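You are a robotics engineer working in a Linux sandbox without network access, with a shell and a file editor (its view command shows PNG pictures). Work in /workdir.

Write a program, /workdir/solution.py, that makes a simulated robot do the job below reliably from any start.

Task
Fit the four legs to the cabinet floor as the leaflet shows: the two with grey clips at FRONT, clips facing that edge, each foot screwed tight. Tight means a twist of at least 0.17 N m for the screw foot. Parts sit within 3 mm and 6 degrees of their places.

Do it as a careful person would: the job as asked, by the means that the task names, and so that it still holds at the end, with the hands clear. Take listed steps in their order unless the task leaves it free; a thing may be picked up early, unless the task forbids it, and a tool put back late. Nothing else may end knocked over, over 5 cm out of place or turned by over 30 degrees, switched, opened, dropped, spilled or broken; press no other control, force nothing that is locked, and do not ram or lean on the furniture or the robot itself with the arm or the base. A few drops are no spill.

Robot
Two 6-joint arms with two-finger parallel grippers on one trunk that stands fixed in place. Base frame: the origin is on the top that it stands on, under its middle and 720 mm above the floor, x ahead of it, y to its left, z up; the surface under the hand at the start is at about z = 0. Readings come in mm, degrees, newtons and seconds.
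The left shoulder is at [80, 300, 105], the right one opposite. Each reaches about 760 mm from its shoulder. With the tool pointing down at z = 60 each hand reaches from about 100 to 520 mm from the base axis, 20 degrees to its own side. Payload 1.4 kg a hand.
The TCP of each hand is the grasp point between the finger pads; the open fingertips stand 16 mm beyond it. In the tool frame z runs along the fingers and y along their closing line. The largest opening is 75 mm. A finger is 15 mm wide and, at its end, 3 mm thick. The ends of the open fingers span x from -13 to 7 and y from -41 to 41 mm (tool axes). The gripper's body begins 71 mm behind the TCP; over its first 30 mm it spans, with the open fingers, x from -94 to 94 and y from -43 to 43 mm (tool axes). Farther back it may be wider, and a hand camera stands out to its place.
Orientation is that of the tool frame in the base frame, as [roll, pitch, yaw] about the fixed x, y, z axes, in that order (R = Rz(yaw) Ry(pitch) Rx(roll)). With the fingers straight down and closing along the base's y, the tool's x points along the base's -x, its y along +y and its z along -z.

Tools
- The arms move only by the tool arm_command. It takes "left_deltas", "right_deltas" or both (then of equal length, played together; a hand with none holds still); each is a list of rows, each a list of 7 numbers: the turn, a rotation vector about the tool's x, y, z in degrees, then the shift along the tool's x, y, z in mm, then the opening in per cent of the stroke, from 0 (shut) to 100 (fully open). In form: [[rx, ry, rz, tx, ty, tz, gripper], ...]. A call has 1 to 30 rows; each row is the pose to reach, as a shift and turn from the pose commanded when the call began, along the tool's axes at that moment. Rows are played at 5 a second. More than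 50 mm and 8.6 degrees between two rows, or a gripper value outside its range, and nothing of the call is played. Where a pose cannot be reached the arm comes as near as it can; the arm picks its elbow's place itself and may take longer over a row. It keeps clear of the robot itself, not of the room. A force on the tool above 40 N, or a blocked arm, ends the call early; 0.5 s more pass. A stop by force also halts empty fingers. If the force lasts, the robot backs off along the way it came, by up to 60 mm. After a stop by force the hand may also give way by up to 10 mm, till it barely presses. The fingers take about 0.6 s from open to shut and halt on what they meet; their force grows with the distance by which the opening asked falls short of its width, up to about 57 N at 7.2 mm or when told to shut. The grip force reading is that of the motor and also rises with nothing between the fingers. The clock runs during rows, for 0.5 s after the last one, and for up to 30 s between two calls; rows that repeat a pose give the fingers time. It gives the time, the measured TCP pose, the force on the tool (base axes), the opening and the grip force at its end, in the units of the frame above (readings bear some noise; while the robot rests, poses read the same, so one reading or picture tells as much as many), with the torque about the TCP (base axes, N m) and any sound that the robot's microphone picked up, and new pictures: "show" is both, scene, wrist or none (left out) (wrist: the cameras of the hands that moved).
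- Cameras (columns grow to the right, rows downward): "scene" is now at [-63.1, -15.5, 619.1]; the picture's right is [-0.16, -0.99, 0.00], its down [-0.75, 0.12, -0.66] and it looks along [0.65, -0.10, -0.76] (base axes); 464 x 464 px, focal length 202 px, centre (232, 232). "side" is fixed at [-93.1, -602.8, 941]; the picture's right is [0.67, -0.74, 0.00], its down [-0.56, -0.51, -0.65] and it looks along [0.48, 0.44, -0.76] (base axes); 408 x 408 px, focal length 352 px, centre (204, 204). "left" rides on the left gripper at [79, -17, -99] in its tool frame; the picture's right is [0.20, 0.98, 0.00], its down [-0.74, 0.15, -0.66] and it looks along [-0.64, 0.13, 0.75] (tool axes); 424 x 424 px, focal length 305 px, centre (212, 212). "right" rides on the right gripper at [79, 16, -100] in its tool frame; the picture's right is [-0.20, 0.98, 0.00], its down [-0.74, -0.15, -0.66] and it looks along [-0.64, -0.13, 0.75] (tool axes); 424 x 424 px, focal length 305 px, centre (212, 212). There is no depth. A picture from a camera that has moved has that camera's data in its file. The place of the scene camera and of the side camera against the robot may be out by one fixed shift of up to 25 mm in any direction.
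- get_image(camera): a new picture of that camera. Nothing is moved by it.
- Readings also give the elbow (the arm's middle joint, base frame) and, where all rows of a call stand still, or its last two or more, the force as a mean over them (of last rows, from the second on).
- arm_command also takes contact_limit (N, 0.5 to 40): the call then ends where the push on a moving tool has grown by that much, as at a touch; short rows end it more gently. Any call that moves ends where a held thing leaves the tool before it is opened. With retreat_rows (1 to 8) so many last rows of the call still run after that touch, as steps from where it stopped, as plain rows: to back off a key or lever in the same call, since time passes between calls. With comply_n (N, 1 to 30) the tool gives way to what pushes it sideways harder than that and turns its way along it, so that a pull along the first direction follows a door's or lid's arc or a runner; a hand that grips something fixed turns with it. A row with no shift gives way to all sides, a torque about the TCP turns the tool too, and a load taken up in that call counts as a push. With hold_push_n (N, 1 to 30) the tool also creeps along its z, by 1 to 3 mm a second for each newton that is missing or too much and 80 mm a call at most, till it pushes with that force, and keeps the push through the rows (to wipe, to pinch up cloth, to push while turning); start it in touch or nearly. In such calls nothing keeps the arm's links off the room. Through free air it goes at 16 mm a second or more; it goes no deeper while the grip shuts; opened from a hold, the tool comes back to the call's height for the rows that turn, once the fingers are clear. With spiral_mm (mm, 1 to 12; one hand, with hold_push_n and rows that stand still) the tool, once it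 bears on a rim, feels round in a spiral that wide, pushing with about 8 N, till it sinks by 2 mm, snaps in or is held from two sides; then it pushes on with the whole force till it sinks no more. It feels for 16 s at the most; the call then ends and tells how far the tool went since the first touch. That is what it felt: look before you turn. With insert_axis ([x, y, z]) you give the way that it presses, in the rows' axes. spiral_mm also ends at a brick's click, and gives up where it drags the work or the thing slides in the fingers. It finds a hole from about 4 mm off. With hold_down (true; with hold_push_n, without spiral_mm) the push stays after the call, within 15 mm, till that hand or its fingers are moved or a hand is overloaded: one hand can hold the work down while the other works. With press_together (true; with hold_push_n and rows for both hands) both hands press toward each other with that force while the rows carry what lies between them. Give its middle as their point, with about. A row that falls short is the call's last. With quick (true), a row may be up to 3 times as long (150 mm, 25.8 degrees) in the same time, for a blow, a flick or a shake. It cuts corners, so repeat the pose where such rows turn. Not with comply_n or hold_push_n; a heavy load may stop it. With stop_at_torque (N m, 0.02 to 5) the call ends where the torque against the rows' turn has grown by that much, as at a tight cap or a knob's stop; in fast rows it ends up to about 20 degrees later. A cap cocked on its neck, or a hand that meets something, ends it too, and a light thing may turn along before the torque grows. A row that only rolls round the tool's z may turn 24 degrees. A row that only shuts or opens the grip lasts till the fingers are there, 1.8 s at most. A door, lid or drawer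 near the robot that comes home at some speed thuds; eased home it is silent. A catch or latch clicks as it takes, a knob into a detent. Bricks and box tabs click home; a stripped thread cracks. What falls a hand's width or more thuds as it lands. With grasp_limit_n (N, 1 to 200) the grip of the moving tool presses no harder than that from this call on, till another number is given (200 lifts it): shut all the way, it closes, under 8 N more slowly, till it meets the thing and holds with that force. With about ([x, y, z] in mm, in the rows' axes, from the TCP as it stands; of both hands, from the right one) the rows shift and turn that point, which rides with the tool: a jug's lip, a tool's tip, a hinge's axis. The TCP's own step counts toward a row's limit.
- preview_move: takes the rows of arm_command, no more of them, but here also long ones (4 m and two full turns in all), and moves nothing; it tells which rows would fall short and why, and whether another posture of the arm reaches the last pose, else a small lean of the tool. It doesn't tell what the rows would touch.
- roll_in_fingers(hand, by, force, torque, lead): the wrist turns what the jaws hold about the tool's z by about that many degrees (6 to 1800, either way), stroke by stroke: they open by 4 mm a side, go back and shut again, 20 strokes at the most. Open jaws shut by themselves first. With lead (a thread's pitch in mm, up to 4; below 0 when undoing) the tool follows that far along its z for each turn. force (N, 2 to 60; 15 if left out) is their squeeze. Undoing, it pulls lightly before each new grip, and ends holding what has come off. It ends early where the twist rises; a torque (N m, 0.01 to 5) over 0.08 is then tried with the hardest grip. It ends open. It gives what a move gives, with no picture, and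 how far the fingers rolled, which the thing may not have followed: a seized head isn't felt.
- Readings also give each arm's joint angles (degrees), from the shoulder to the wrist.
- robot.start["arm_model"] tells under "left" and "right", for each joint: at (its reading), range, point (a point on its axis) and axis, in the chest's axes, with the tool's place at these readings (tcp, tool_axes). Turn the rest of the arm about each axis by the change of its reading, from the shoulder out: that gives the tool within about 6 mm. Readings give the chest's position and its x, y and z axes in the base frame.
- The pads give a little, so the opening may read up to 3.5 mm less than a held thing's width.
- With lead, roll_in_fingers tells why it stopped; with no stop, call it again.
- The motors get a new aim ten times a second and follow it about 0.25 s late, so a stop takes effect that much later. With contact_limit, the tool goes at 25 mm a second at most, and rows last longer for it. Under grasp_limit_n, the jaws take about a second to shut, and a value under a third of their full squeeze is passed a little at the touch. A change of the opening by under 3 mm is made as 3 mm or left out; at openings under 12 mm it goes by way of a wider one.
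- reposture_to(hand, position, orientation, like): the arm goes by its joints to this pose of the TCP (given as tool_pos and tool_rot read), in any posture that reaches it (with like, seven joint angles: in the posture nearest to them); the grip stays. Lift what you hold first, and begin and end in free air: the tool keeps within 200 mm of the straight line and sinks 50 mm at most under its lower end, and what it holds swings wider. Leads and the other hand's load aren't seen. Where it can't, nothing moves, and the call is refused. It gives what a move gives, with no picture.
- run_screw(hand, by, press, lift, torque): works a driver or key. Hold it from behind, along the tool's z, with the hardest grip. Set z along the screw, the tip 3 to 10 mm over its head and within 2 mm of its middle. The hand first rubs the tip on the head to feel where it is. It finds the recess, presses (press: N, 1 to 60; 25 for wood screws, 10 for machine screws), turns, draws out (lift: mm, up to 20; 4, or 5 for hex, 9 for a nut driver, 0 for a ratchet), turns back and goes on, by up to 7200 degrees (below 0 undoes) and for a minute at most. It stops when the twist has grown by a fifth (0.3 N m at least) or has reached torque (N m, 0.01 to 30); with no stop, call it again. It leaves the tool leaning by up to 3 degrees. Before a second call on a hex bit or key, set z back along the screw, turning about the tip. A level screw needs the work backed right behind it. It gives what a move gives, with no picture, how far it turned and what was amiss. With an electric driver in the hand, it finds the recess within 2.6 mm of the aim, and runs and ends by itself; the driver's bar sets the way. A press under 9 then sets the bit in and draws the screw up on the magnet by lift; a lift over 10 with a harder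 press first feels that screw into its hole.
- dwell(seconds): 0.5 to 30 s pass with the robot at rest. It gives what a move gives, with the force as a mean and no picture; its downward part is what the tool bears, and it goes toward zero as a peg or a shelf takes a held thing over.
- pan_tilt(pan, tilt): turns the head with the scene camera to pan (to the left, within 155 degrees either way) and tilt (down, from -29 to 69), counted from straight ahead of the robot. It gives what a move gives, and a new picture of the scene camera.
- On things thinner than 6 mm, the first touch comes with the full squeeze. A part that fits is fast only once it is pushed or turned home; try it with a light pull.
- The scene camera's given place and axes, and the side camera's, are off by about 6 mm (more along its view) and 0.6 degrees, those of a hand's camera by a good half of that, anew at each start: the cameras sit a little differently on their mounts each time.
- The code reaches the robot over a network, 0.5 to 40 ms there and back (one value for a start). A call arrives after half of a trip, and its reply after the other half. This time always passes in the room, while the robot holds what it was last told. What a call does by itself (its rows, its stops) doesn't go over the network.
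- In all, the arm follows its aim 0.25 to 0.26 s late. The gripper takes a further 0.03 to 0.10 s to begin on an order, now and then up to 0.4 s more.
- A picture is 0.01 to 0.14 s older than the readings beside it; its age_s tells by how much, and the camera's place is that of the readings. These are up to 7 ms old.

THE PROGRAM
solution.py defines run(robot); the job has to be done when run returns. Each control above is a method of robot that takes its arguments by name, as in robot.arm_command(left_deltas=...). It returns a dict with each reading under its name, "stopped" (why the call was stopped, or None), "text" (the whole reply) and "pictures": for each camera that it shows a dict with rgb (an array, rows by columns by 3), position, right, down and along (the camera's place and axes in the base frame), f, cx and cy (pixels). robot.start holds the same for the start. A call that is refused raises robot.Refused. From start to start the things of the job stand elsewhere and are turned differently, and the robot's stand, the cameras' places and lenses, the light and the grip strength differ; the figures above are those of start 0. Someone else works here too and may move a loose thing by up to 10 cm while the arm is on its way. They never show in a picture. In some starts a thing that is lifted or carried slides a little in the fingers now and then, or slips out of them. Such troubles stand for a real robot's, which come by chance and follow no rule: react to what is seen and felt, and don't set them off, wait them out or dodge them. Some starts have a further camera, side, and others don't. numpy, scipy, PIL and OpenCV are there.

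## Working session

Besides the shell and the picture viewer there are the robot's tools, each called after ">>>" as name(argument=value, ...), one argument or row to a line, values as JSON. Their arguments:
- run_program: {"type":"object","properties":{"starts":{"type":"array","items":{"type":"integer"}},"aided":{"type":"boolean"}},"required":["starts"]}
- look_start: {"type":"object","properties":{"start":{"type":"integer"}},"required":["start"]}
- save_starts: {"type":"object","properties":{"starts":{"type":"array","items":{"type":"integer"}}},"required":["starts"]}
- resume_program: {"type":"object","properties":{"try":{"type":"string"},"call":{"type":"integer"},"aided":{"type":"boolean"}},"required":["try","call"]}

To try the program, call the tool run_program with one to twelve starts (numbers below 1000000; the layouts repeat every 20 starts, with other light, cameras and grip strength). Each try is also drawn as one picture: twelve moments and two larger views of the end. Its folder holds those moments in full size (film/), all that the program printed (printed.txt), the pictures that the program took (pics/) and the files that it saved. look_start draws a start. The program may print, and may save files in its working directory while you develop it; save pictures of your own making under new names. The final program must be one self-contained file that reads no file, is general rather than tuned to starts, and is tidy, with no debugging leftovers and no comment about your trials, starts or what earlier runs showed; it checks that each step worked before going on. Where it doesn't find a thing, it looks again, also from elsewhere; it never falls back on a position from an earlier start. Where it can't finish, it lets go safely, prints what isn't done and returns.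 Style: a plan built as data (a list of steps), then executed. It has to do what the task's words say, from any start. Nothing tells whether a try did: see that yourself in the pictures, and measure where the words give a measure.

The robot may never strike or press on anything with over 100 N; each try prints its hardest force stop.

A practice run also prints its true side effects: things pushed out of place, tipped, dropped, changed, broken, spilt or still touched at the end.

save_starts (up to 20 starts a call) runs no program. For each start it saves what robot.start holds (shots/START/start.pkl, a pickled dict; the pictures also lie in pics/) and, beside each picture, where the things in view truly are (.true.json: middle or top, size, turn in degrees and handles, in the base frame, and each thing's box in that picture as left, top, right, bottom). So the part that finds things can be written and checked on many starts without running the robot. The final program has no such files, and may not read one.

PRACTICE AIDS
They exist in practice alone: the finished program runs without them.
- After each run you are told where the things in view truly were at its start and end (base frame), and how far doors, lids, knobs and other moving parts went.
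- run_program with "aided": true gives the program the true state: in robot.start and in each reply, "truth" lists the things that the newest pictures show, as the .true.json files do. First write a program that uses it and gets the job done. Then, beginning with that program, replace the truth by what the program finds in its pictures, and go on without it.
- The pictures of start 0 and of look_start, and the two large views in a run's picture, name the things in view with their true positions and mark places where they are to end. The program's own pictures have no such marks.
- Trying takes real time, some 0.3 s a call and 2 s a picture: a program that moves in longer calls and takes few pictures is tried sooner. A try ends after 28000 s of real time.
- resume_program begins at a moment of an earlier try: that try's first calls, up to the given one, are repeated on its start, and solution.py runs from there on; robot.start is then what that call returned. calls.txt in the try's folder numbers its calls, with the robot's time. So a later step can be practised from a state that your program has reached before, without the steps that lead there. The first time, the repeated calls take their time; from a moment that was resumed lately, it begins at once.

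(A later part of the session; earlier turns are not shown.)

```bash
cd /workdir && sed -n 960,1350p solution.py
```

```text
        way = np.r_[0, np.cumsum(np.maximum(length(steps[:, :3]) / turn, length(steps[:, 3:]) / pace) + 1e-6)]
        marks = np.linspace(0, way[-1], int(way[-1]) + 2)[1:]
        return np.stack([np.interp(marks, way, column) for column in fine.T], -1)

    def route(self, goal):
        """Waypoints to the goal's joint angles: up as far as it takes to pass well clear, over and down."""
        ends = np.array([self.angles, goal])
        lifted = self.link.solve(raised(self.link.forward(ends)[0][:, None], np.array([0, 30, 60, 100, 150])))[0]
        lifted = np.clip(lifted, self.link.low + 4, self.link.high - 4)
        obstacles, options, ample = self.obstacles(), [], AMPLE + SLIDE / 2 * bool(self.load)
        least = min(3, clearance(*self.balls(ends, self.width, self.load), obstacles).min() - 2)
        for up, down in product(*lifted):
            waypoints = [ends[0], up, down, goal]
            gaps = clearance(*self.balls(self.stepped(waypoints, 8, 3), self.width, self.load), obstacles, ample)
            if gaps.min() >= least:
                options.append((np.sum((ample - gaps) ** 2) / 30 + len(gaps), waypoints))
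        if not options:
            raise Mishap(f"the {self.hand} arm has no clear way")
        return min(options, key=lambda option: option[0])[1]

    # -- acting

    def send(self, aims, show="none", **options):
        """Plays poses as the robot reads them. Returns why it stopped early, if it did."""
        rows = [[*map(float, step), self.opening / STROKE * 100] for step in step_between(self.aim, aims)]
        self.reading = self.robot.arm_command(**{self.hand + "_deltas": rows}, show=show, **options)
        stopped = self.reading["stopped"]
        self.aim = read_pose(self.reading, self.hand) if stopped else aims[-1]
        if self.load:
            part = self.load.part
            part.pose = self.pose @ self.load.hold
            if self.width < self.load.width - 8:
                self.load, self.bench.astray = None, True
                raise Mishap(f"the {part.kind} slipped out of the {self.hand} hand")
        return stopped

    def follow(self, angles, in_touch=False, rest=1, show="none", **options):
        """Goes through joint angles, a row for each. In free air the arm's present sag is carried along."""
        if not in_touch:
            self.aim = read_pose(self.reading, self.hand)
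        aims = self.link.forward(np.vstack([angles] + [angles[-1:]] * rest), NO_ERRORS)[0]
        *first, last = np.array_split(aims, -(-len(aims) // ROWS_PER_CALL))
        for chunk in first:
            stopped = self.send(chunk, **options)
            if stopped:
                return stopped
        return self.send(last, show, **options)

    def reach(self, targets):
        angles, room = self.link.solve(targets)
        if room.min() < 0:
            raise Mishap(f"the {self.hand} arm cannot reach so far")
        return angles

    def glide(self, target, pace=15.0, **options):
        """Goes straight to a pose. Returns why it stopped early, if it did."""
        start = self.pose
        step = step_between(start, target)
        count = int(max(length(step[:3]) / ROW_TURN, length(step[3:]) / pace)) + 1
        return self.follow(self.reach(start @ nudge(np.linspace(0, step, count + 1)[1:])), **options)

    def settle(self, target, **options):
        """Takes out what the soft joints have left of the way to a pose."""
        if length(step_between(self.pose, target)) > 0.8:
            self.glide(target, **options)

    def travel(self, target, show="none"):
        self.dead_ends.append(target)
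        stopped = self.follow(self.stepped(self.route(self.reach(target)), TRAVEL_PACE, ROW_TURN), show=show)
        if stopped or length(step_between(self.pose, target)) > 15:
            raise Mishap(f"the {self.hand} arm stopped short: {stopped}")
        self.dead_ends.pop()

    def grip(self, opening):
        self.opening = min(opening, STROKE)
        self.send(self.aim[None])

    def let_go(self, opening=STROKE):
        """Stops pressing, then opens."""
        self.glide(self.pose, in_touch=True, rest=0)
        self.load = None
        self.grip(opening)

    def park(self):
        side = np.sign(self.link.base[1])
        home = hand_pose((*(self.link.base[:2] + [205, 20 * side]), 240), 5 * side, 30)
        if length(step_between(self.pose, home)) > 15:
            self.travel(home)

    # -- looking

    def view(self, reading=None):
        if reading is None:
            if self.hand not in self.reading["pictures"]:
                self.reading = {**self.reading, "pictures": self.robot.get_image(camera=self.hand)["pictures"]}
            reading = self.reading
        tool = self.link.true_pose(reading)
        return View(reading["pictures"][self.hand], tool @ self.link.mount, tool,
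                    reading[self.hand + "_width"], self.white)

    def look_at(self, point, swing, lean, distance):
        """A view of a point from as near as can be to the given side, lean of the hand and distance."""
        changes = lattice(np.arange(-6, 7), np.arange(-4, 7), np.arange(-1, 7))
        swings, leans, distances = (changes * [15, 6, 25] + [swing, lean, distance]).T
        tools = hand_pose((0, 0, 0), self.radial(point) + swings, leans)
        cameras = tools @ self.link.mount
        sights = cameras[:, :3, :3] @ unit(np.array([0, -0.25, 1]))
        tools[:, :3, 3] = point - sights * distances[:, None] - cameras[:, :3, 3]
        rays = point - sights[:, None] * np.arange(55, 200, 12)[:, None]
        hidden = 1 - np.maximum(clearance(rays, 0, self.bench.things()), 0) / AMPLE
        cost = length(changes) + 4 * hidden
        cost[self.ease(tools, self.width, self.load) < 6] = np.inf
        if cost.min() == np.inf:
            raise Mishap(f"the {self.hand} arm has no place to look from")
        self.travel(tools[cost.argmin()], show="wrist")
        return self.view()


# ---------------------------------------------------------------------------- choosing grasps

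# Where a part may be taken: height on its axis, and width. It is fitted only when held at the first.
HANDLES = {"clip leg": [(73, 31.8), (81, 31.8)], "plain leg": [(73, 31.8), (81, 31.8), (50, 31.8)],
           "foot": [(HEAD_MIDDLE, 50.8), (10, 20)]}
SAME_AFTER = {"clip leg": 360, "plain leg": 90, "foot": 10}      # a turn about its axis that changes nothing
REST_TILTS = {"clip leg": (0, 90), "plain leg": (0, 90), "foot": (58, 80, 100)}      # at which it may be put down
SPINS = np.arange(0, 360, 10)
LEANS, SHALLOWS = lattice(np.arange(-175, 180, 10), (0, 5, 10)).T      # against the part's axis; mm short of it
BEST_LEAN, FITTING = 24, (LEANS >= 10) & (LEANS <= 45)
HOVER, LIFT = 45.0, 35.0
SPARE, LEAST_SPARE = 24.0, 11.0      # how much wider than a part the fingers open
BRUSHING, LEAST_EASE, ENOUGH_EASE = -1.0, 1.5, 11.0      # brushing is for a part wedged in among other things

# tool: the hand's pose in the part's frame; fits: whether it takes the part to its seat or only turns it
Grasp = namedtuple("Grasp", "worth arm part tool width spare fits", defaults=(None, None, SPARE, False))


def grips_at(height):
    """The hand's poses in a part's frame for each of LEANS and SHALLOWS, before any spin about its axis."""
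    return hand_pose((0, 0, height), 0, LEANS) @ pose(2 * X - np.multiply.outer(SHALLOWS, Z))


def grip_ease(arm, frames, grips, width, lift=LIFT, least=LEAST_EASE, spare=SPARE):
    """For each pose of a part and each grip, how freely the open hand can come, go and lift there."""
    tools, opening = frames[..., None, :, :] @ grips, min(width + spare, STROKE)
    ease = np.minimum(arm.ease(tools, opening), ENOUGH_EASE)
    for away in (drawn_back(tools, HOVER), raised(tools, lift)):
        chosen = ease > least
        ease[chosen] = np.minimum(ease[chosen], arm.ease(away[chosen], opening))
    return np.where(ease > least, ease - 5 * np.maximum(LEAST_EASE - ease, 0), -np.inf)


def pick_ease(arm, part, grips, width, **options):
    """As grip_ease for each spin about the part's axis, where the shut fingers touch only the handle."""
    balls = np.vstack([finger_balls(width + 1), BODY_BALLS])
    gaps = clearance(carry(turned(SPINS)[:, None] @ grips, balls[:, :3]), balls[:, 3],
                     [(np.eye(4), solid) for solid in part.solids])
    return np.where(gaps > 0, grip_ease(arm, part.pose @ turned(SPINS), grips, width, **options), -np.inf)


def swing_cost(arm, frames, grips):
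    tools = frames[:, None] @ grips
    return 0.03 * abs(wrapped(heading_of(tools[..., :3, 1]) - 90 - arm.radial(tools[..., :3, 3])))


def seat_ease(arm, seats, grips, width):
    return grip_ease(arm, seats, grips, width, 2 * LIFT) - swing_cost(arm, seats, grips)


def fitting_grasp(arm, part, seat):
    """The best grasp that takes a part straight to its seat."""
    height, width = HANDLES[part.kind][0]
    grips = grips_at(height)[FITTING]
    pick = pick_ease(arm, part, grips, width) - swing_cost(arm, part.pose @ turned(SPINS), grips)
    place = seat_ease(arm, seat @ turned(SPINS), grips, width)
    worth = pick[:, None] + place - 0.2 * abs(LEANS[FITTING] - BEST_LEAN) - 0.5 * SHALLOWS[FITTING]
    worth[(SPINS - SPINS[:, None]) % SAME_AFTER[part.kind] != 0] = -np.inf
    spin, _, grip = np.unravel_index(worth.argmax(), worth.shape)
    return Grasp(worth.max(), arm, part, turned(SPINS[spin]) @ grips[grip], width, fits=True)


def fitting_pose(arm, seat):
    """Of the ways round in which the arm's load may go into its seat, the easiest."""
    part, hold, width = arm.load
    seats = seat @ turned(np.arange(0, 360, SAME_AFTER[part.kind]))
    worth = seat_ease(arm, seats, inverse(hold)[None], width)[:, 0]
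    if worth.max() == -np.inf:
        raise Mishap(f"the {part.kind} cannot be fitted from this grasp")
    return seats[worth.argmax()]


def free_spots(arm, part, count=4):
    """Flat places with nothing near, in the middle of the arm's reach."""
    bench = arm.bench
    spots = carry(bench.board, lattice(np.arange(-179, 100, 12), np.arange(-360, 361, 12), [0]))
    heights = bench.ground(spots[:, None] + ring(42, 0, count=12))
    spots[:, 2] = heights[:, 0]
    things = [(frame, solid) for frame, solid in bench.things() if frame is not part.pose]
    room = clearance(spots[:, None] + 12 * Z, 0, things, 80)
    cost = abs(length(spots - arm.link.base * [1, 1, 0]) - 270) - 3 * room
    cost[(np.ptp(heights, axis=1) > 0) | (room < 45)] = np.inf
    chosen = []
    while len(chosen) < count and cost.min() < np.inf:
        chosen.append(spots[cost.argmin()])
        cost[length(spots - chosen[-1]) < 55] = np.inf
    if not chosen:
        raise Mishap(f"there is no room to put the {part.kind} down")
    return np.array(chosen)


def grounded(part, frames, heights):
    return raised(frames, heights - part.lowest(frames))


def resting_places(arm, part):
    """Poses to put a part down in, the floor's height there, and how far each is from a fitting grasp."""
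    spots = free_spots(arm, part)
    index, headings, tilts, rolls = lattice(range(len(spots)), SPINS[::2], REST_TILTS[part.kind], (0, 180)).T
    spots = spots[index.astype(int)]
    frames = pose(spots) @ turned(headings) @ turned(tilts, Y) @ turned(rolls) @ pose(-part.core)
    frames = grounded(part, frames, spots[:, 2])
    height, width = HANDLES[part.kind][0]
    shallow = SHALLOWS == SHALLOWS.max()
    ease = grip_ease(arm, frames, grips_at(height)[shallow], width)
    remote = np.minimum(abs(wrapped(LEANS[shallow] - BEST_LEAN)) - ease, 180).min(1)
    return frames, spots[:, 2], np.repeat(remote.reshape(-1, 2).min(1), 2)


def facing_cost(bench, part, frames):
    """Grows with the turn that a part would still need about its axis; one that lies may need any."""
    period = SAME_AFTER[part.kind]
    turn = abs(wrapped(heading_of(frames[..., :3, 0]) - heading_of(bench.panel.pose[:3, 0]), period))
    return 0.08 * np.where(tilt_of(frames) < 45, turn, period / 2)


def turning_grasp(arm, part, spare=SPARE):
    """The best grasp for putting a part down elsewhere, nearer to the way it is fitted."""
    options = [Grasp(-np.inf, arm, part)]
    places = None
    for height, width in HANDLES[part.kind]:
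        grips = grips_at(height)
        pick = pick_ease(arm, part, grips, width, least=BRUSHING, spare=spare)
        for grip in np.flatnonzero(pick.max(0) > -np.inf):
            places = places or resting_places(arm, part)
            frames, _, remote = places
            down = (grip_ease(arm, frames, grips[grip, None], width)[:, 0] - 0.5 * remote
                    - facing_cost(arm.bench, part, frames @ turned(-SPINS)[:, None]))
            worth = 2 * pick[:, grip] + down.max(1) - 0.8 * SHALLOWS[grip] - 0.5 * max(height - 73, 0)
            options.append(Grasp(worth.max(), arm, part, turned(SPINS[worth.argmax()]) @ grips[grip], width, spare))
    return max(options, key=lambda grasp: grasp.worth)


def clearing_grasp(arm, part):
    """A grasp for a loose neighbour that keeps the arm's hand from a part."""
    bench, parts = arm.bench, arm.bench.parts
    for neighbour in sorted(parts, key=lambda other: length(other.place - part.place))[1:4]:
        if neighbour not in bench.seated.values():
            bench.parts = [other for other in parts if other is not neighbour]
            in_the_way = turning_grasp(arm, part, LEAST_SPARE).worth > -np.inf
            bench.parts = parts
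            if in_the_way and (grasp := turning_grasp(arm, neighbour)).worth > -np.inf:
                return grasp
    return Grasp(-np.inf, arm, part)


def resting_pose(arm):
    """The best pose to put the arm's load down in, or failing that to let it go in just above the floor."""
    part, tool = arm.load.part, inverse(arm.load.hold)
    frames, heights, remote = resting_places(arm, part)
    frames = grounded(part, frames @ turned(90 - heading_of(tool[:3, 1])), heights)
    cost = 0.5 * remote + facing_cost(arm.bench, part, frames)
    for gap in (0, 6, 12, 24):
        worth = grip_ease(arm, raised(frames, gap), tool[None], arm.load.width)[:, 0] - cost
        if worth.max() > -np.inf:
            return raised(frames[worth.argmax()], gap)
    raise Mishap(f"the {part.kind} cannot be put down from this grasp")


def centred(hold, height):
    """A part's pose in the tool frame once the closing fingers have squared and centred it."""
    pivot = pose(carry(hold, height * Z))
    squared = pose(pivot[:3, 3] * [1, 0, 1], rotation(np.degrees(np.cross(hold[:3, 2], hold[:3, 2] * [1, 0, 1]))))
    return squared @ inverse(pivot) @ hold


def on_head(foot, headings):
    """The hand's poses on a foot's head, a little low so that it leads the thread."""
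    return hand_pose(carry(foot.pose, (HEAD_MIDDLE - 1) * Z), headings, BEST_LEAN) @ pose((3, 0, 1))


def stroke_range(arm, foot):
    """The headings between which an arm can turn a foot clockwise."""
    headings = arm.radial(foot.place) + np.arange(90, -91, -5)
    ease = arm.ease(on_head(foot, headings), STROKE)
    stretches = [(last - first, ease[first:last + 1].min(), headings[first], headings[last])
                 for first in range(len(headings)) for last in range(first, min(first + 25, len(headings)))
                 if ease[first:last + 1].min() > 4]
    return max(stretches, default=(0, 0, 0, 0))[2:]


# ---------------------------------------------------------------------------- the job

# Views, as the side to look from, the lean of the hand and the distance.
MEASURING_VIEWS = [(0, 15, 300), (45, 10, 270), (10, 0, 250), (-45, 15, 300), (-10, 25, 320)]
SEARCHING_VIEWS = [(-55, 0, 270), (0, -15, 270), (55, 0, 270)]
SEARCH_AREA = block(310, 540, (-50, 200))      # about the board, as far as the hands reach
LYING = (8, 8, 8, 3, 3, 3)    # how far a lying part's silhouette may be turned and shifted against the part
SNUG, TIGHT = 0.15, 0.55      # N m; the job asks for 0.17, and the joints' friction shows in the reading
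GOOD_SUPPORT = 0.4            # share of a fitted outline that must lie on edges in the picture
CLIP_CONTRAST = 1.45          # a clip looks more than so many times brighter than a tube


def standing_poses(kind, spot, height, board):
    """Upright poses of a part near a spot. The holders hide the pegs, but are square to the board."""
    x, y, spins = lattice((-12, 0, 12), (-12, 0, 12), SPINS[::3] if kind == "clip leg" else [0]).T
    return pose(np.c_[spot[0] + x, spot[1] + y, np.full(len(x), height)], board[:3, :3]) @ turned(spins)


def any_poses(part, spot):
    """Poses of a part that lies near a spot in any way."""
    random = np.random.default_rng(0)
    axes = Rotation.random(600, random_state=0).as_matrix()
    return pose(spot + random.normal(size=(600, 3)) * [12, 12, 6], axes) @ pose(-part.core)


def spun(kind, *frames):
    """A leg's poses at other turns about its axis."""
    return np.concatenate([frame @ turned(np.arange(0, SAME_AFTER[kind], 30)) for frame in frames])


class Job:
    def __init__(self, robot):
        self.robot, self.bench = robot, Bench()
        self.arms = {hand: Arm(robot, hand, self.bench) for hand in ("left", "right")}
        left, right = self.arms.values()
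        left.other, right.other = right, left
        self.working = None        # the arm that is away from its parking place
        self.panel_views = []
        self.kit = []              # all legs and feet, also those that are held or astray
        self.allotted = {}         # the part for each (kind, socket)

    def use(self, arm):
        if self.working is arm.other:
            arm.other.park()
        self.working = arm
        return arm

    def arm_for(self, point):
        """The arm that holds something, or else the one that is best placed for a point."""
        return self.use(min(self.arms.values(), key=lambda arm: length(point - arm.link.base)
                            - 60 * (arm is self.working) - 1000 * bool(arm.load)))

    # -- the panel

    def locate_panel(self):
        """Finds the panel to within a few cm with the head camera, turning the head until it does."""
        for pan, tilt in ((0, 55), (-25, 55), (25, 55), (0, 35)):
            picture = self.robot.pan_tilt(pan=pan, tilt=tilt)["pictures"]["scene"]
            frame, score = find_panel(View(picture))
            if score > 0.6:
                return frame
        raise Mishap("the panel is not in sight")

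    def find_work(self):
        self.bench.board = self.bench.site = self.locate_panel()
        self.bench.panel = Part("panel", self.bench.board)

    def measure_arm(self, hand):
        """Finds the errors in an arm's readings from views of the panel."""
        arm, panel = self.use(self.arms[hand]), self.bench.panel
        aim = panel.place + 35 * unit((arm.link.base - panel.place) * [1, 1, 0])
        readings = []
        for side in MEASURING_VIEWS:
            arm.look_at(aim, *side)
            readings.append(arm.reading)
        mount, root = fit_mount([View(reading["pictures"][hand]) for reading in readings], arm.link.mount)
        arm.link.mount, sightings = mount, []
        for reading in readings:
            view = arm.view(reading)
            fit = fit_part([view], panel, [], (3, 3, 3, 16, 16, 8), pose(view.camera[:3, 3]), search=True)
            if fit.support > 0.75 and fit.count > 200:
                sightings.append((reading, panel.pose @ inverse(fit.pose) @ view.camera))
        if len(sightings) < 4 or arm.link.calibrate(sightings, mount, root).max() > 3:
            raise Mishap(f"the views of the {hand} hand do not agree")
        views = [arm.view(reading) for reading in readings]
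        middle = np.arange(-40, 41, 4)
        arm.white = np.median(np.vstack([panel_colours(view, panel, middle, middle) for view in views]), axis=0)
        self.panel_views += views

    def find_front(self):
        """The FRONT edge is the one with the print beside it."""
        panel = self.bench.panel
```

```bash
cd /workdir && sed -n 1350,1745p solution.py
```

```text
        panel = self.bench.panel
        near, far = (ink_near_edge(self.panel_views, panel, side) for side in (-1, 1))
        if abs(near - far) < 0.08:
            arm = self.arm_for(panel.place)
            self.panel_views = [arm.look_at(panel.place, *side) for side in SEARCHING_VIEWS]
            raise Mishap("the print on the panel cannot be made out")
        panel.pose = panel.pose @ turned(180 * (far > near))

    def check_panel(self, arm):
        """Measures the panel's place anew, as it is loose."""
        bench = self.bench
        views = [arm.look_at(bench.panel.place, *side) for side in MEASURING_VIEWS[:1]]
        fit = self.fit_panel(views, arm)
        if fit.support < 0.65:
            frame = self.locate_panel()
            bench.move_panel(frame @ turned(180 * (frame[:3, 0] @ bench.panel.pose[:3, 0] < 0)))
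            views = [arm.look_at(bench.panel.place, *side) for side in MEASURING_VIEWS[:2]]
            fit = self.fit_panel(views, arm)
            if fit.support < 0.65:
                raise Mishap("the panel is not where it was")
        bench.move_panel(pose(fit.pose[:3, 3] * [1, 1, 0]) @ turned(heading_of(fit.pose[:3, 0])))

    def fit_panel(self, views, arm):
        others = self.bench.parts + ([arm.load.part] if arm.load else [])
        return fit_part(views, self.bench.panel, others, (0.02, 0.02, 2, 8, 8, 0.1), search=True)

    # -- finding parts

    def look_round(self, point):
        """Views of a point from several sides. An arm cannot see close to its own base, but the other may."""
        nearer, views = self.arm_for(point), []
        for arm in (nearer, nearer.other):
            if len(views) < 2:
                for side in SEARCHING_VIEWS:
                    with suppress(Mishap):
                        views.append(self.use(arm).look_at(point, *side))
        return views

    def spots(self, views, middle, count):
        """Where parts seem to be about a point: close above something that could bear them, and off the robot."""
        bench, offsets = self.bench, np.arange(-280, 281, 7)
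        points = lattice(middle[0] + offsets, middle[1] + offsets, np.arange(10, 160, 9))
        points = points[clearance(points[:, None], 0, bench.floors() + bench.things(), 80) < 75]
        points = points[clearance(points[:, None], 0, self.working.trunk(), 30) > 25]
        return [spot for spot in find_spots(views, bench.known, points, middle, count)
                if SEARCH_AREA.distance(carry(inverse(bench.site), spot)) < 0]

    def recognise(self, views, kind, starts, spread, chains, sureness):
        """A part of this kind fitted to the views from the best of some poses, or None if it isn't there."""
        known, part = self.bench.known, Part(kind, starts[0])
        floor = self.bench.floor_near(part.place)
        frames = match_silhouette(views, known, part, starts, spread, chains, floor)
        spread = np.minimum(spread, (8, 8, 8, 4, 4, 4))
        best = best_fit([fit_part(views, Part(kind, frame), known, spread) for frame in frames])
        part.pose = best.pose
        contrast, filled = band_contrast(views, part), filled_share(views, part, known)
        right_kind = {"clip leg": contrast > CLIP_CONTRAST, "plain leg": contrast < CLIP_CONTRAST, "foot": True}
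        if not right_kind[kind] or filled < sureness or best.count < 60:
            return None
        if kind == "clip leg":
            best = best_fit([best, *spun_fits(views, part, known, spread, 20)])
            part.pose = best.pose
        return part if best.support * filled > sureness and part.lowest(part.pose) > floor - 4 else None

    def take_stock(self, side):
        """Finds the parts that stand in their holders on one side of the panel."""
        bench = self.bench
        aim = carry(bench.board, (20, side * (PANEL_HALF[1] + 110), BOARD_TOP + 25))
        arm = self.arm_for(aim)
        views = [arm.look_at(aim, *view) for view in SEARCHING_VIEWS + MEASURING_VIEWS[:1]]
        for spot in self.spots(views, aim, 10):
            if any(length((spot - part.place)[:2]) < 35 for part in bench.parts):
                continue
            for kind in KIT:
                spread = (0.01, 0.01, 15 if kind == "clip leg" else 0.01, 6, 6, 0.5)
                starts = standing_poses(kind, spot, BOARD_TOP, bench.board)
                part = self.recognise(views, kind, starts, spread, 3, 0.5)
                if part:
                    bench.add(part)
                    bench.holders.append(carry(inverse(bench.board), part.place)[:2])
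                    break

    def count_parts(self):
        """Searches for whatever the kit lacks, and anew for a kind of which there seem to be too many."""
        bench = self.bench
        found = Counter(part.kind for part in bench.parts)
        bench.parts = [part for part in bench.parts if found[part.kind] <= KIT[part.kind]]
        for kind in (Counter(KIT) - Counter(part.kind for part in bench.parts)).elements():
            self.search(Part(kind, bench.board))
        self.kit, bench.astray = list(bench.parts), False

    def search(self, part):
        """Finds a part in whatever way it lies: first where it was last known, then farther and farther off."""
        bench = self.bench
        bench.astray = True
        aims = carry(bench.board, lattice((-140, 0, 140), np.arange(-420, 421, 140), [20]))
        aims = [part.place * [1, 1, 0] + 30 * Z, *sorted(aims, key=lambda aim: length(aim - part.place))]
        tried = []
        while aims:
            aim = aims.pop(0)
            if any(length((aim - earlier)[:2]) < 45 for earlier in tried):
                continue
            tried.append(aim)
            views = self.look_round(aim)
            spots = self.spots(views, aim, 4)
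            for spot in spots:
                found = length((spot - aim)[:2]) < 70 and self.identify(views, part, spot)
                if found and bench.bears(found):
                    part.pose = found.pose
                    bench.add(part)
                    bench.astray = False
                    return
            aims = spots + aims if len(tried) < 30 else []
        raise Mishap(f"the {part.kind} is nowhere to be seen")

    def identify(self, views, part, spot):
        """The part as it lies near a spot, or None. Its likeliest silhouettes are tried, then its last pose."""
        bench, kind, floor = self.bench, part.kind, self.bench.floor_near(spot)
        starts = np.vstack([[part.pose], any_poses(part, spot), standing_poses(kind, spot, floor + 3, bench.board)])
        rough = match_silhouette(views, bench.known, part, starts, (20, 20, 20, 7, 7, 7), 16, floor)
        for _ in range(3):
            starts = rough[:5] if kind == "foot" else spun(kind, rough[0], rough[0] @ END_FOR_END)
            found = self.recognise(views, kind, starts, LYING, min(len(starts), 8), 0.38)
            if found and kind != "foot" and is_reversed(views, found, bench.known):
                found = self.recognise(views, kind, spun(kind, found.pose @ END_FOR_END), LYING, 3, 0.38)
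            places = carry(rough, [part.core])[:, 0]
            rough = rough[(length(places - places[0]) > 12) | (abs(rough[:, :3, 2] @ rough[0, :3, 2]) < 0.9)]
            if found or not len(rough):
                break
        return found or self.recognise(views, kind, part.pose[None], LYING, 1, 0.5)

    # -- fitting parts

    def pick(self, grasp):
        arm, part, bench = self.use(grasp.arm), grasp.part, self.bench
        arm.opening = min(grasp.width + grasp.spare, STROKE)
        arm.travel(drawn_back(part.pose @ grasp.tool, HOVER), show="wrist")
        fit = fit_part([arm.view()], part, bench.known, (1, 1, 3, 3, 3, 0.7), search=True)
        bench.parts.remove(part)
        if fit.support < GOOD_SUPPORT or length(carry(fit.pose, part.core) - part.place) > 8:
            raise Mishap(f"the {part.kind} is not where it was")
        part.pose = fit.pose
        target = part.pose @ grasp.tool
        arm.settle(drawn_back(target, HOVER))
        arm.glide(target, contact_limit=10)
        if length(step_between(arm.pose, target)) < 4:
            arm.settle(target, contact_limit=10)
        if length(step_between(arm.pose, target)) < 12:
            arm.grip(0)
        if abs(arm.width + 1 - grasp.width) > 4:
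            arm.dead_ends.append(target)
            arm.grip(grasp.width + grasp.spare)
            arm.glide(drawn_back(arm.pose, HOVER))
            raise Mishap(f"the fingers missed the {part.kind}")
        arm.load = Load(part, centred(inverse(arm.pose) @ part.pose, grasp.tool[2, 3]), arm.width)
        arm.glide(raised(arm.pose, LIFT))

    def check_hold(self, arm):
        """Measures how the load sits in the fingers, where it may have slid."""
        part, view = arm.load.part, arm.view()
        pivot = pose(arm.pose[:3, 3]) @ turned(heading_of(arm.pose[:3, 1]) - 90)
        steady = fit_part([view], part, self.bench.known, (0.5, 1, 2, 0.7, 0.3, 0.7), pivot, held=True)
        drops, spins = lattice((0, SLIDE / 2, SLIDE), (0, -30, 30) if part.kind == "plain leg" else [0]).T
        slid = best_fit([fit_part([view], Part(part.kind, frame), self.bench.known, (2, 8, 8, 5, 0.7, 7),
                                  pivot, held=True, search=True)
                         for frame in raised(part.pose @ turned(spins), -drops)])
        fit = slid if slid.support > steady.support + 0.1 else steady
        if fit.support > 0.4:
            part.pose = fit.pose
            arm.load = arm.load._replace(hold=inverse(arm.pose) @ fit.pose)

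    def lower(self, arm, seat, depth):
        """Lowers the load into a hole, feeling about where it meets the rim. Returns whether it is in."""
        part, hold = arm.load.part, inverse(arm.load.hold)
        above = raised(seat, depth + 6) @ hold
        arm.glide(above, contact_limit=12)
        arm.settle(above, contact_limit=12)
        arm.glide(raised(seat, -3) @ hold, pace=4, contact_limit=10)
        if part.pose[2, 3] - seat[2, 3] > depth / 2:
            phase = np.linspace(0, 2 * np.pi, 38)
            size = 3 * np.sin(phase / 2)
            steps = np.c_[0 * phase, 0 * phase, 2 * size * np.sin(5 * phase),
                          size * np.cos(3 * phase), size * np.sin(3 * phase), np.full(38, -3)]
            arm.follow(arm.reach(part.pose @ nudge(steps) @ hold), in_touch=True)
        if 2.5 < part.pose[2, 3] - seat[2, 3] < depth - 1.5:
            arm.glide(raised(arm.pose, seat[2, 3] - part.pose[2, 3] - 3), pace=4, contact_limit=15)
        return abs(part.pose[2, 3] - seat[2, 3]) < min(depth / 2, 5)

    def insert(self, arm, socket):
        """Puts the load into its seat. As glare can mislead the camera, one attempt goes by the grasp alone."""
        as_gripped, part = arm.load, arm.load.part
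        depth, viewing = (PLAIN_STEM, 36) if part.kind == "foot" else (PEG_LENGTH, 62)
        for by_sight in (True, False, True):
            seat = self.bench.seat(part.kind, socket)
            arm.travel(raised(fitting_pose(arm, seat), viewing) @ inverse(arm.load.hold), show="wrist")
            if by_sight:
                self.check_hold(arm)
            seat = fitting_pose(arm, seat)
            if self.lower(arm, seat, depth):
                self.release(arm)
                part.pose = seat
                return
            arm.glide(raised(arm.pose, LIFT))
            self.check_panel(arm)
            arm.load = as_gripped
        raise Mishap(f"the {part.kind} does not go in")

    def release(self, arm):
        arm.let_go(arm.load.width + SPARE)
        arm.glide(drawn_back(arm.pose, HOVER), show="wrist")

    def put_down(self, arm):
        target = resting_pose(arm) @ inverse(arm.load.hold)
        arm.travel(raised(target, LIFT))
        arm.glide(raised(target, -3), pace=5, contact_limit=5)
        self.release(arm)

    def sits_at(self, part, seat):
        """Whether a part's pose is that of a seat, as nearly as the pictures can tell."""
        spin = wrapped(heading_of((inverse(seat) @ part.pose)[:3, 0]), SAME_AFTER[part.kind])
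        turned_right = abs(spin) < 6 or part.kind != "clip leg"
        return length(part.place - carry(seat, part.core)) < 4.5 and tilt_of(part.pose) < 6 and turned_right

    def confirm(self, views, part, seat, spread=(1, 1, 3, 1.5, 1.5, 3)):
        """Whether the views show a part at a seat."""
        known = self.bench.known
        fit = fit_part(views, part, known, spread)
        if part.kind == "clip leg" and best_fit(spun_fits(views, part, known, spread, 90)).merit > 1.15 * fit.merit:
            return False
        return fit.support > GOOD_SUPPORT and self.sits_at(Part(part.kind, fit.pose), seat)

    def fit(self, kind, socket):
        """Brings a part to its seat, by as many grasps as the way it lies asks for."""
        bench = self.bench
        if (kind, socket) not in self.allotted:
            spare = [part for part in bench.parts if part.kind == kind and part not in self.allotted.values()]
            seat = bench.seat(kind, socket)
            self.allotted[kind, socket] = min(spare, key=lambda part: length(part.place - seat[:3, 3]))
        part = self.allotted[kind, socket]
        for _ in range(8):
            if self.working.load:
                self.put_down(self.working)
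            for stray in [other for other in self.kit if other not in bench.parts]:
                self.search(stray)
                self.check_panel(self.working)
            seat = bench.seat(kind, socket)
            if self.sits_at(part, seat):
                part.pose = seat @ turned(heading_of((inverse(seat) @ part.pose)[:3, 0]))
                bench.seated[kind, socket] = part
                return
            grasp = self.choose_grasp(part, seat)
            self.pick(grasp)
            if grasp.fits:
                self.insert(grasp.arm, socket)
                if self.confirm([grasp.arm.view()], part, part.pose):
                    bench.add(part)
        raise Mishap(f"the {kind} is not in its place yet")

    def choose_grasp(self, part, seat):
        """A grasp that fits a part, or else turns it, or else makes room beside it."""
        self.arm_for(part.place)
        for planner in (partial(fitting_grasp, seat=seat), turning_grasp, partial(turning_grasp, spare=LEAST_SPARE),
                        clearing_grasp):
            grasp = max((planner(arm, part) for arm in self.arms.values()),
                        key=lambda grasp: grasp.worth - 0.02 * length(part.place - grasp.arm.link.base))
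            if grasp.worth > -np.inf:
                return grasp
        self.bench.parts.remove(part)
        raise Mishap(f"the {part.kind} lies where no hand can take it")

    # -- screwing

    def run_down(self, arm, foot, first, last, lowest):
        """Turns a foot by one stroke, slowly near its seat. Returns whether the twist rose."""
        pace = 7.5 if foot.pose[2, 3] > lowest + 2 else 3.0
        headings = np.linspace(first, last, int((first - last) / pace) + 1)[1:]
        sinking = np.maximum((headings - first) / 360 * PITCH, lowest - foot.pose[2, 3])
        stopped = arm.follow(arm.reach(raised(on_head(foot, headings), sinking)), in_touch=True, stop_at_torque=SNUG)
        reached = np.argmin(abs(wrapped(heading_of(arm.pose[:3, 1]) - 90 - headings)))
        foot.pose = raised(foot.pose, sinking[reached])
        return bool(stopped)

    def tighten(self, arm, foot, first, last, idle):
        """Turns a foot in small steps while it resists. Returns the twist that it took."""
        for heading in np.arange(first, last, -2.5)[1:]:
            arm.follow(arm.reach(on_head(foot, [heading])), in_touch=True, rest=2)
            if arm.twist - idle > TIGHT or (first - heading > 25 and arm.twist - idle < SNUG):
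                break
        return arm.twist - idle

    def screw(self, socket):
        bench, foot = self.bench, self.bench.seated["foot", socket]
        ranges = {arm: stroke_range(arm, foot) for arm in (self.working, self.working.other)}
        arm = self.use(max(ranges, key=lambda arm: min(ranges[arm][0] - ranges[arm][1], 80)))
        first, last = ranges[arm]
        if first - last < 25:
            raise Mishap("no hand can turn the foot")
        lowest = bench.seat("foot", socket)[2, 3] + PLAIN_STEM - STEM_LENGTH
        arm.opening = STROKE
        entry = on_head(foot, (first + last) / 2)
        arm.travel(drawn_back(entry, HOVER))
        arm.glide(entry)
        snug, twist = False, 0
        for _ in range(int(7 * 360 / (first - last))):
            arm.glide(on_head(foot, first))
            arm.settle(on_head(foot, first))
            idle = arm.twist
            arm.grip(0)
            if abs(arm.width + 1 - HANDLES["foot"][0][1]) > 4:
                break
            if snug:
                twist = self.tighten(arm, foot, first, last, idle)
                snug = twist > SNUG
            else:
                snug = self.run_down(arm, foot, first, last, lowest)
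            arm.let_go()
            if twist > TIGHT:
                break
        arm.let_go()
        arm.glide(on_head(foot, (first + last) / 2))
        arm.glide(drawn_back(arm.pose, HOVER), show="wrist")
        view = arm.view()
        self.check_panel(arm)
        seat = raised(bench.seat("foot", socket), PLAIN_STEM - STEM_LENGTH)
        if twist < TIGHT or not self.confirm([view], foot, seat, (1, 1, 3, 1, 1, 4)):
            raise Mishap("the foot is not screwed down tight")
        foot.pose = seat

    # -- ending

    def inspect(self):
        """Looks once more at every part."""
        bench = self.bench
        arm = self.arm_for(bench.panel.place)
        views = [arm.look_at(bench.panel.place + 50 * Z, *view) for view in SEARCHING_VIEWS]
        for (kind, socket), part in bench.seated.items():
            if not self.confirm(views, part, part.pose):
                raise Mishap(f"the {kind} at the {socket} is not seen in its place")

    def clear_away(self):
        for arm in self.arms.values():
            if arm.load:
                self.put_down(arm)
            arm.opening = STROKE
            arm.park()

    def attempt(self, step):
        """Carries a step out, several times if need be. Returns whether it worked."""
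        for arm in self.arms.values():
            arm.dead_ends.clear()
        for _ in range(step.attempts):
            try:
                step.action(self, *step.arguments)
                return True
            except (Mishap, self.robot.Refused) as trouble:
                print(f"{step.name}: {trouble}")
                for arm in self.arms.values():
                    if arm.opening == 0 and not arm.load:
                        arm.grip(STROKE)
        return False


Step = namedtuple("Step", "name action arguments attempts", defaults=((), 3))
CLEAR_AWAY = Step("take the hands clear", Job.clear_away)
PLAN = [
    Step("find the panel", Job.find_work),
    Step("measure the right arm", Job.measure_arm, ("right",)),
    Step("find the parts on the right", Job.take_stock, (-1,)),
    Step("measure the left arm", Job.measure_arm, ("left",)),
    Step("find the parts on the left", Job.take_stock, (1,)),
    Step("count the parts", Job.count_parts, (), 2),
    Step("find the FRONT edge", Job.find_front),
    *[Step(f"fit the {kind} at the {socket}", Job.fit, (kind, socket), 8)
      for kind, socket in (("clip leg", "front left"), ("clip leg", "front right"),
                           ("plain leg", "rear right"), ("plain leg", "rear left"))],
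    *[step for socket in ("rear left", "front left", "rear right", "front right")
      for step in (Step(f"set the foot on the {socket} leg", Job.fit, ("foot", socket), 8),
                   Step(f"screw the {socket} foot tight", Job.screw, (socket,)))],
    Step("check all parts", Job.inspect, (), 2),
    CLEAR_AWAY,
]


def run(robot):
    job = Job(robot)
    for index, step in enumerate(PLAN):
        if not job.attempt(step):
            if job.working and step is not CLEAR_AWAY:
                job.attempt(CLEAR_AWAY)
            print("Not done: " + "; ".join(later.name for later in PLAN[index:-1] or [step]))
            return
    print("All four legs are fitted and their feet are tight.")
```

```bash
cd /workdir && cat make.sh && sed -i 's/\btrials\b/candidates/g' src/b_vision.py && grep -n candidates src/b_vision.py && for f in src/[a-y]_*.py; do echo "== $f"; head -2 $f | cut -c1-100; tail -2 $f | cut -c1-100; done
```

```text
#!/bin/sh
cd /workdir && cat src/[a-y]_*.py "$@" > solution.py && python3 -m pyflakes solution.py 2>/dev/null | head; python3 -m py_compile solution.py
377:        candidates = afloat(pivots @ nudge(steps) @ inverse(pivots) @ frames)
378:        scores = covered(views, evidence, part, candidates.reshape(-1, 4, 4)).reshape(candidates.shape[:2])
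379:        frames = candidates[scores.argmax(0), np.arange(len(frames))]
== src/a_geometry.py
"""Fits four legs and their screw feet to a cabinet floor, in the order of the leaflet.

    return np.array([(x, side * (width / 2 + radius), z, radius) for side in (-1, 1)
                     for z, radius, first, last, count in FINGER_ROWS for x in np.linspace(first, la
== src/b_vision.py
# ---------------------------------------------------------------------------- pictures

    """Whether a leg's pose puts the smooth tube where the shoulder and peg show, whose outline is m
    return roughness(views, part, others) > roughness(views, Part(part.kind, part.pose @ END_FOR_END
== src/c_arm.py
# ---------------------------------------------------------------------------- kinematics

        self.errors, self.mount = result.x[:12], mount @ nudge(result.x[12:])
        return np.sqrt(np.mean(result.fun[:6 * len(sightings)].reshape(-1, 6) ** 2, axis=1))
== src/d_motion.py


        self.travel(tools[cost.argmin()], show="wrist")
        return self.view()
== src/e_grasps.py


                 if ease[first:last + 1].min() > 4]
    return max(stretches, default=(0, 0, 0, 0))[2:]
== src/f_job.py


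            return
    print("All four legs are fitted and their feet are tight.")
```

```bash
cd /workdir && for f in src/b_vision.py src/c_arm.py; do printf '\n\n' | cat - $f > /tmp/x && cp /tmp/x $f; done && ./make.sh && grep -n -B3 -A1 '^# ------' solution.py | head -70 && awk 'length>120' solution.py | wc -l && cp solution.py clean_v1.py
```

```text
18-from scipy.optimize import least_squares
19-from scipy.spatial.transform import Rotation
20-
21:# ---------------------------------------------------------------------------- poses
22-
--
107-    return np.stack(np.meshgrid(*values, indexing="ij"), -1).reshape(-1, len(values)).astype(float)
108-
109-
110:# ---------------------------------------------------------------------------- shapes of the kit
111-
--
229-        return carry(frames, self.corners)[..., 2].min(-1)
230-
231-
232:# ---------------------------------------------------------------------------- shape of the gripper
233-
--
266-                     for z, radius, first, last, count in FINGER_ROWS for x in np.linspace(first, last, count)])
267-
268-
269:# ---------------------------------------------------------------------------- pictures
270-
--
547-    return mount @ nudge(step), np.linalg.cholesky(information).T
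548-
549-
550:# ---------------------------------------------------------------------------- searching
551-
--
691-    return roughness(views, part, others) > roughness(views, Part(part.kind, part.pose @ END_FOR_END), others)
692-
693-
694:# ---------------------------------------------------------------------------- kinematics
695-
--
778-        return np.sqrt(np.mean(result.fun[:6 * len(sightings)].reshape(-1, 6) ** 2, axis=1))
779-
780-
781:# ---------------------------------------------------------------------------- the work area
782-
--
878-    return gaps.reshape(centres.shape[:-1]).min(-1)
879-
880-
881:# ---------------------------------------------------------------------------- moving
882-
--
1079-        return self.view()
1080-
1081-
1082:# ---------------------------------------------------------------------------- choosing grasps
1083-
--
1260-    return max(stretches, default=(0, 0, 0, 0))[2:]
1261-
1262-
1263:# ---------------------------------------------------------------------------- the job
1264-
0
```

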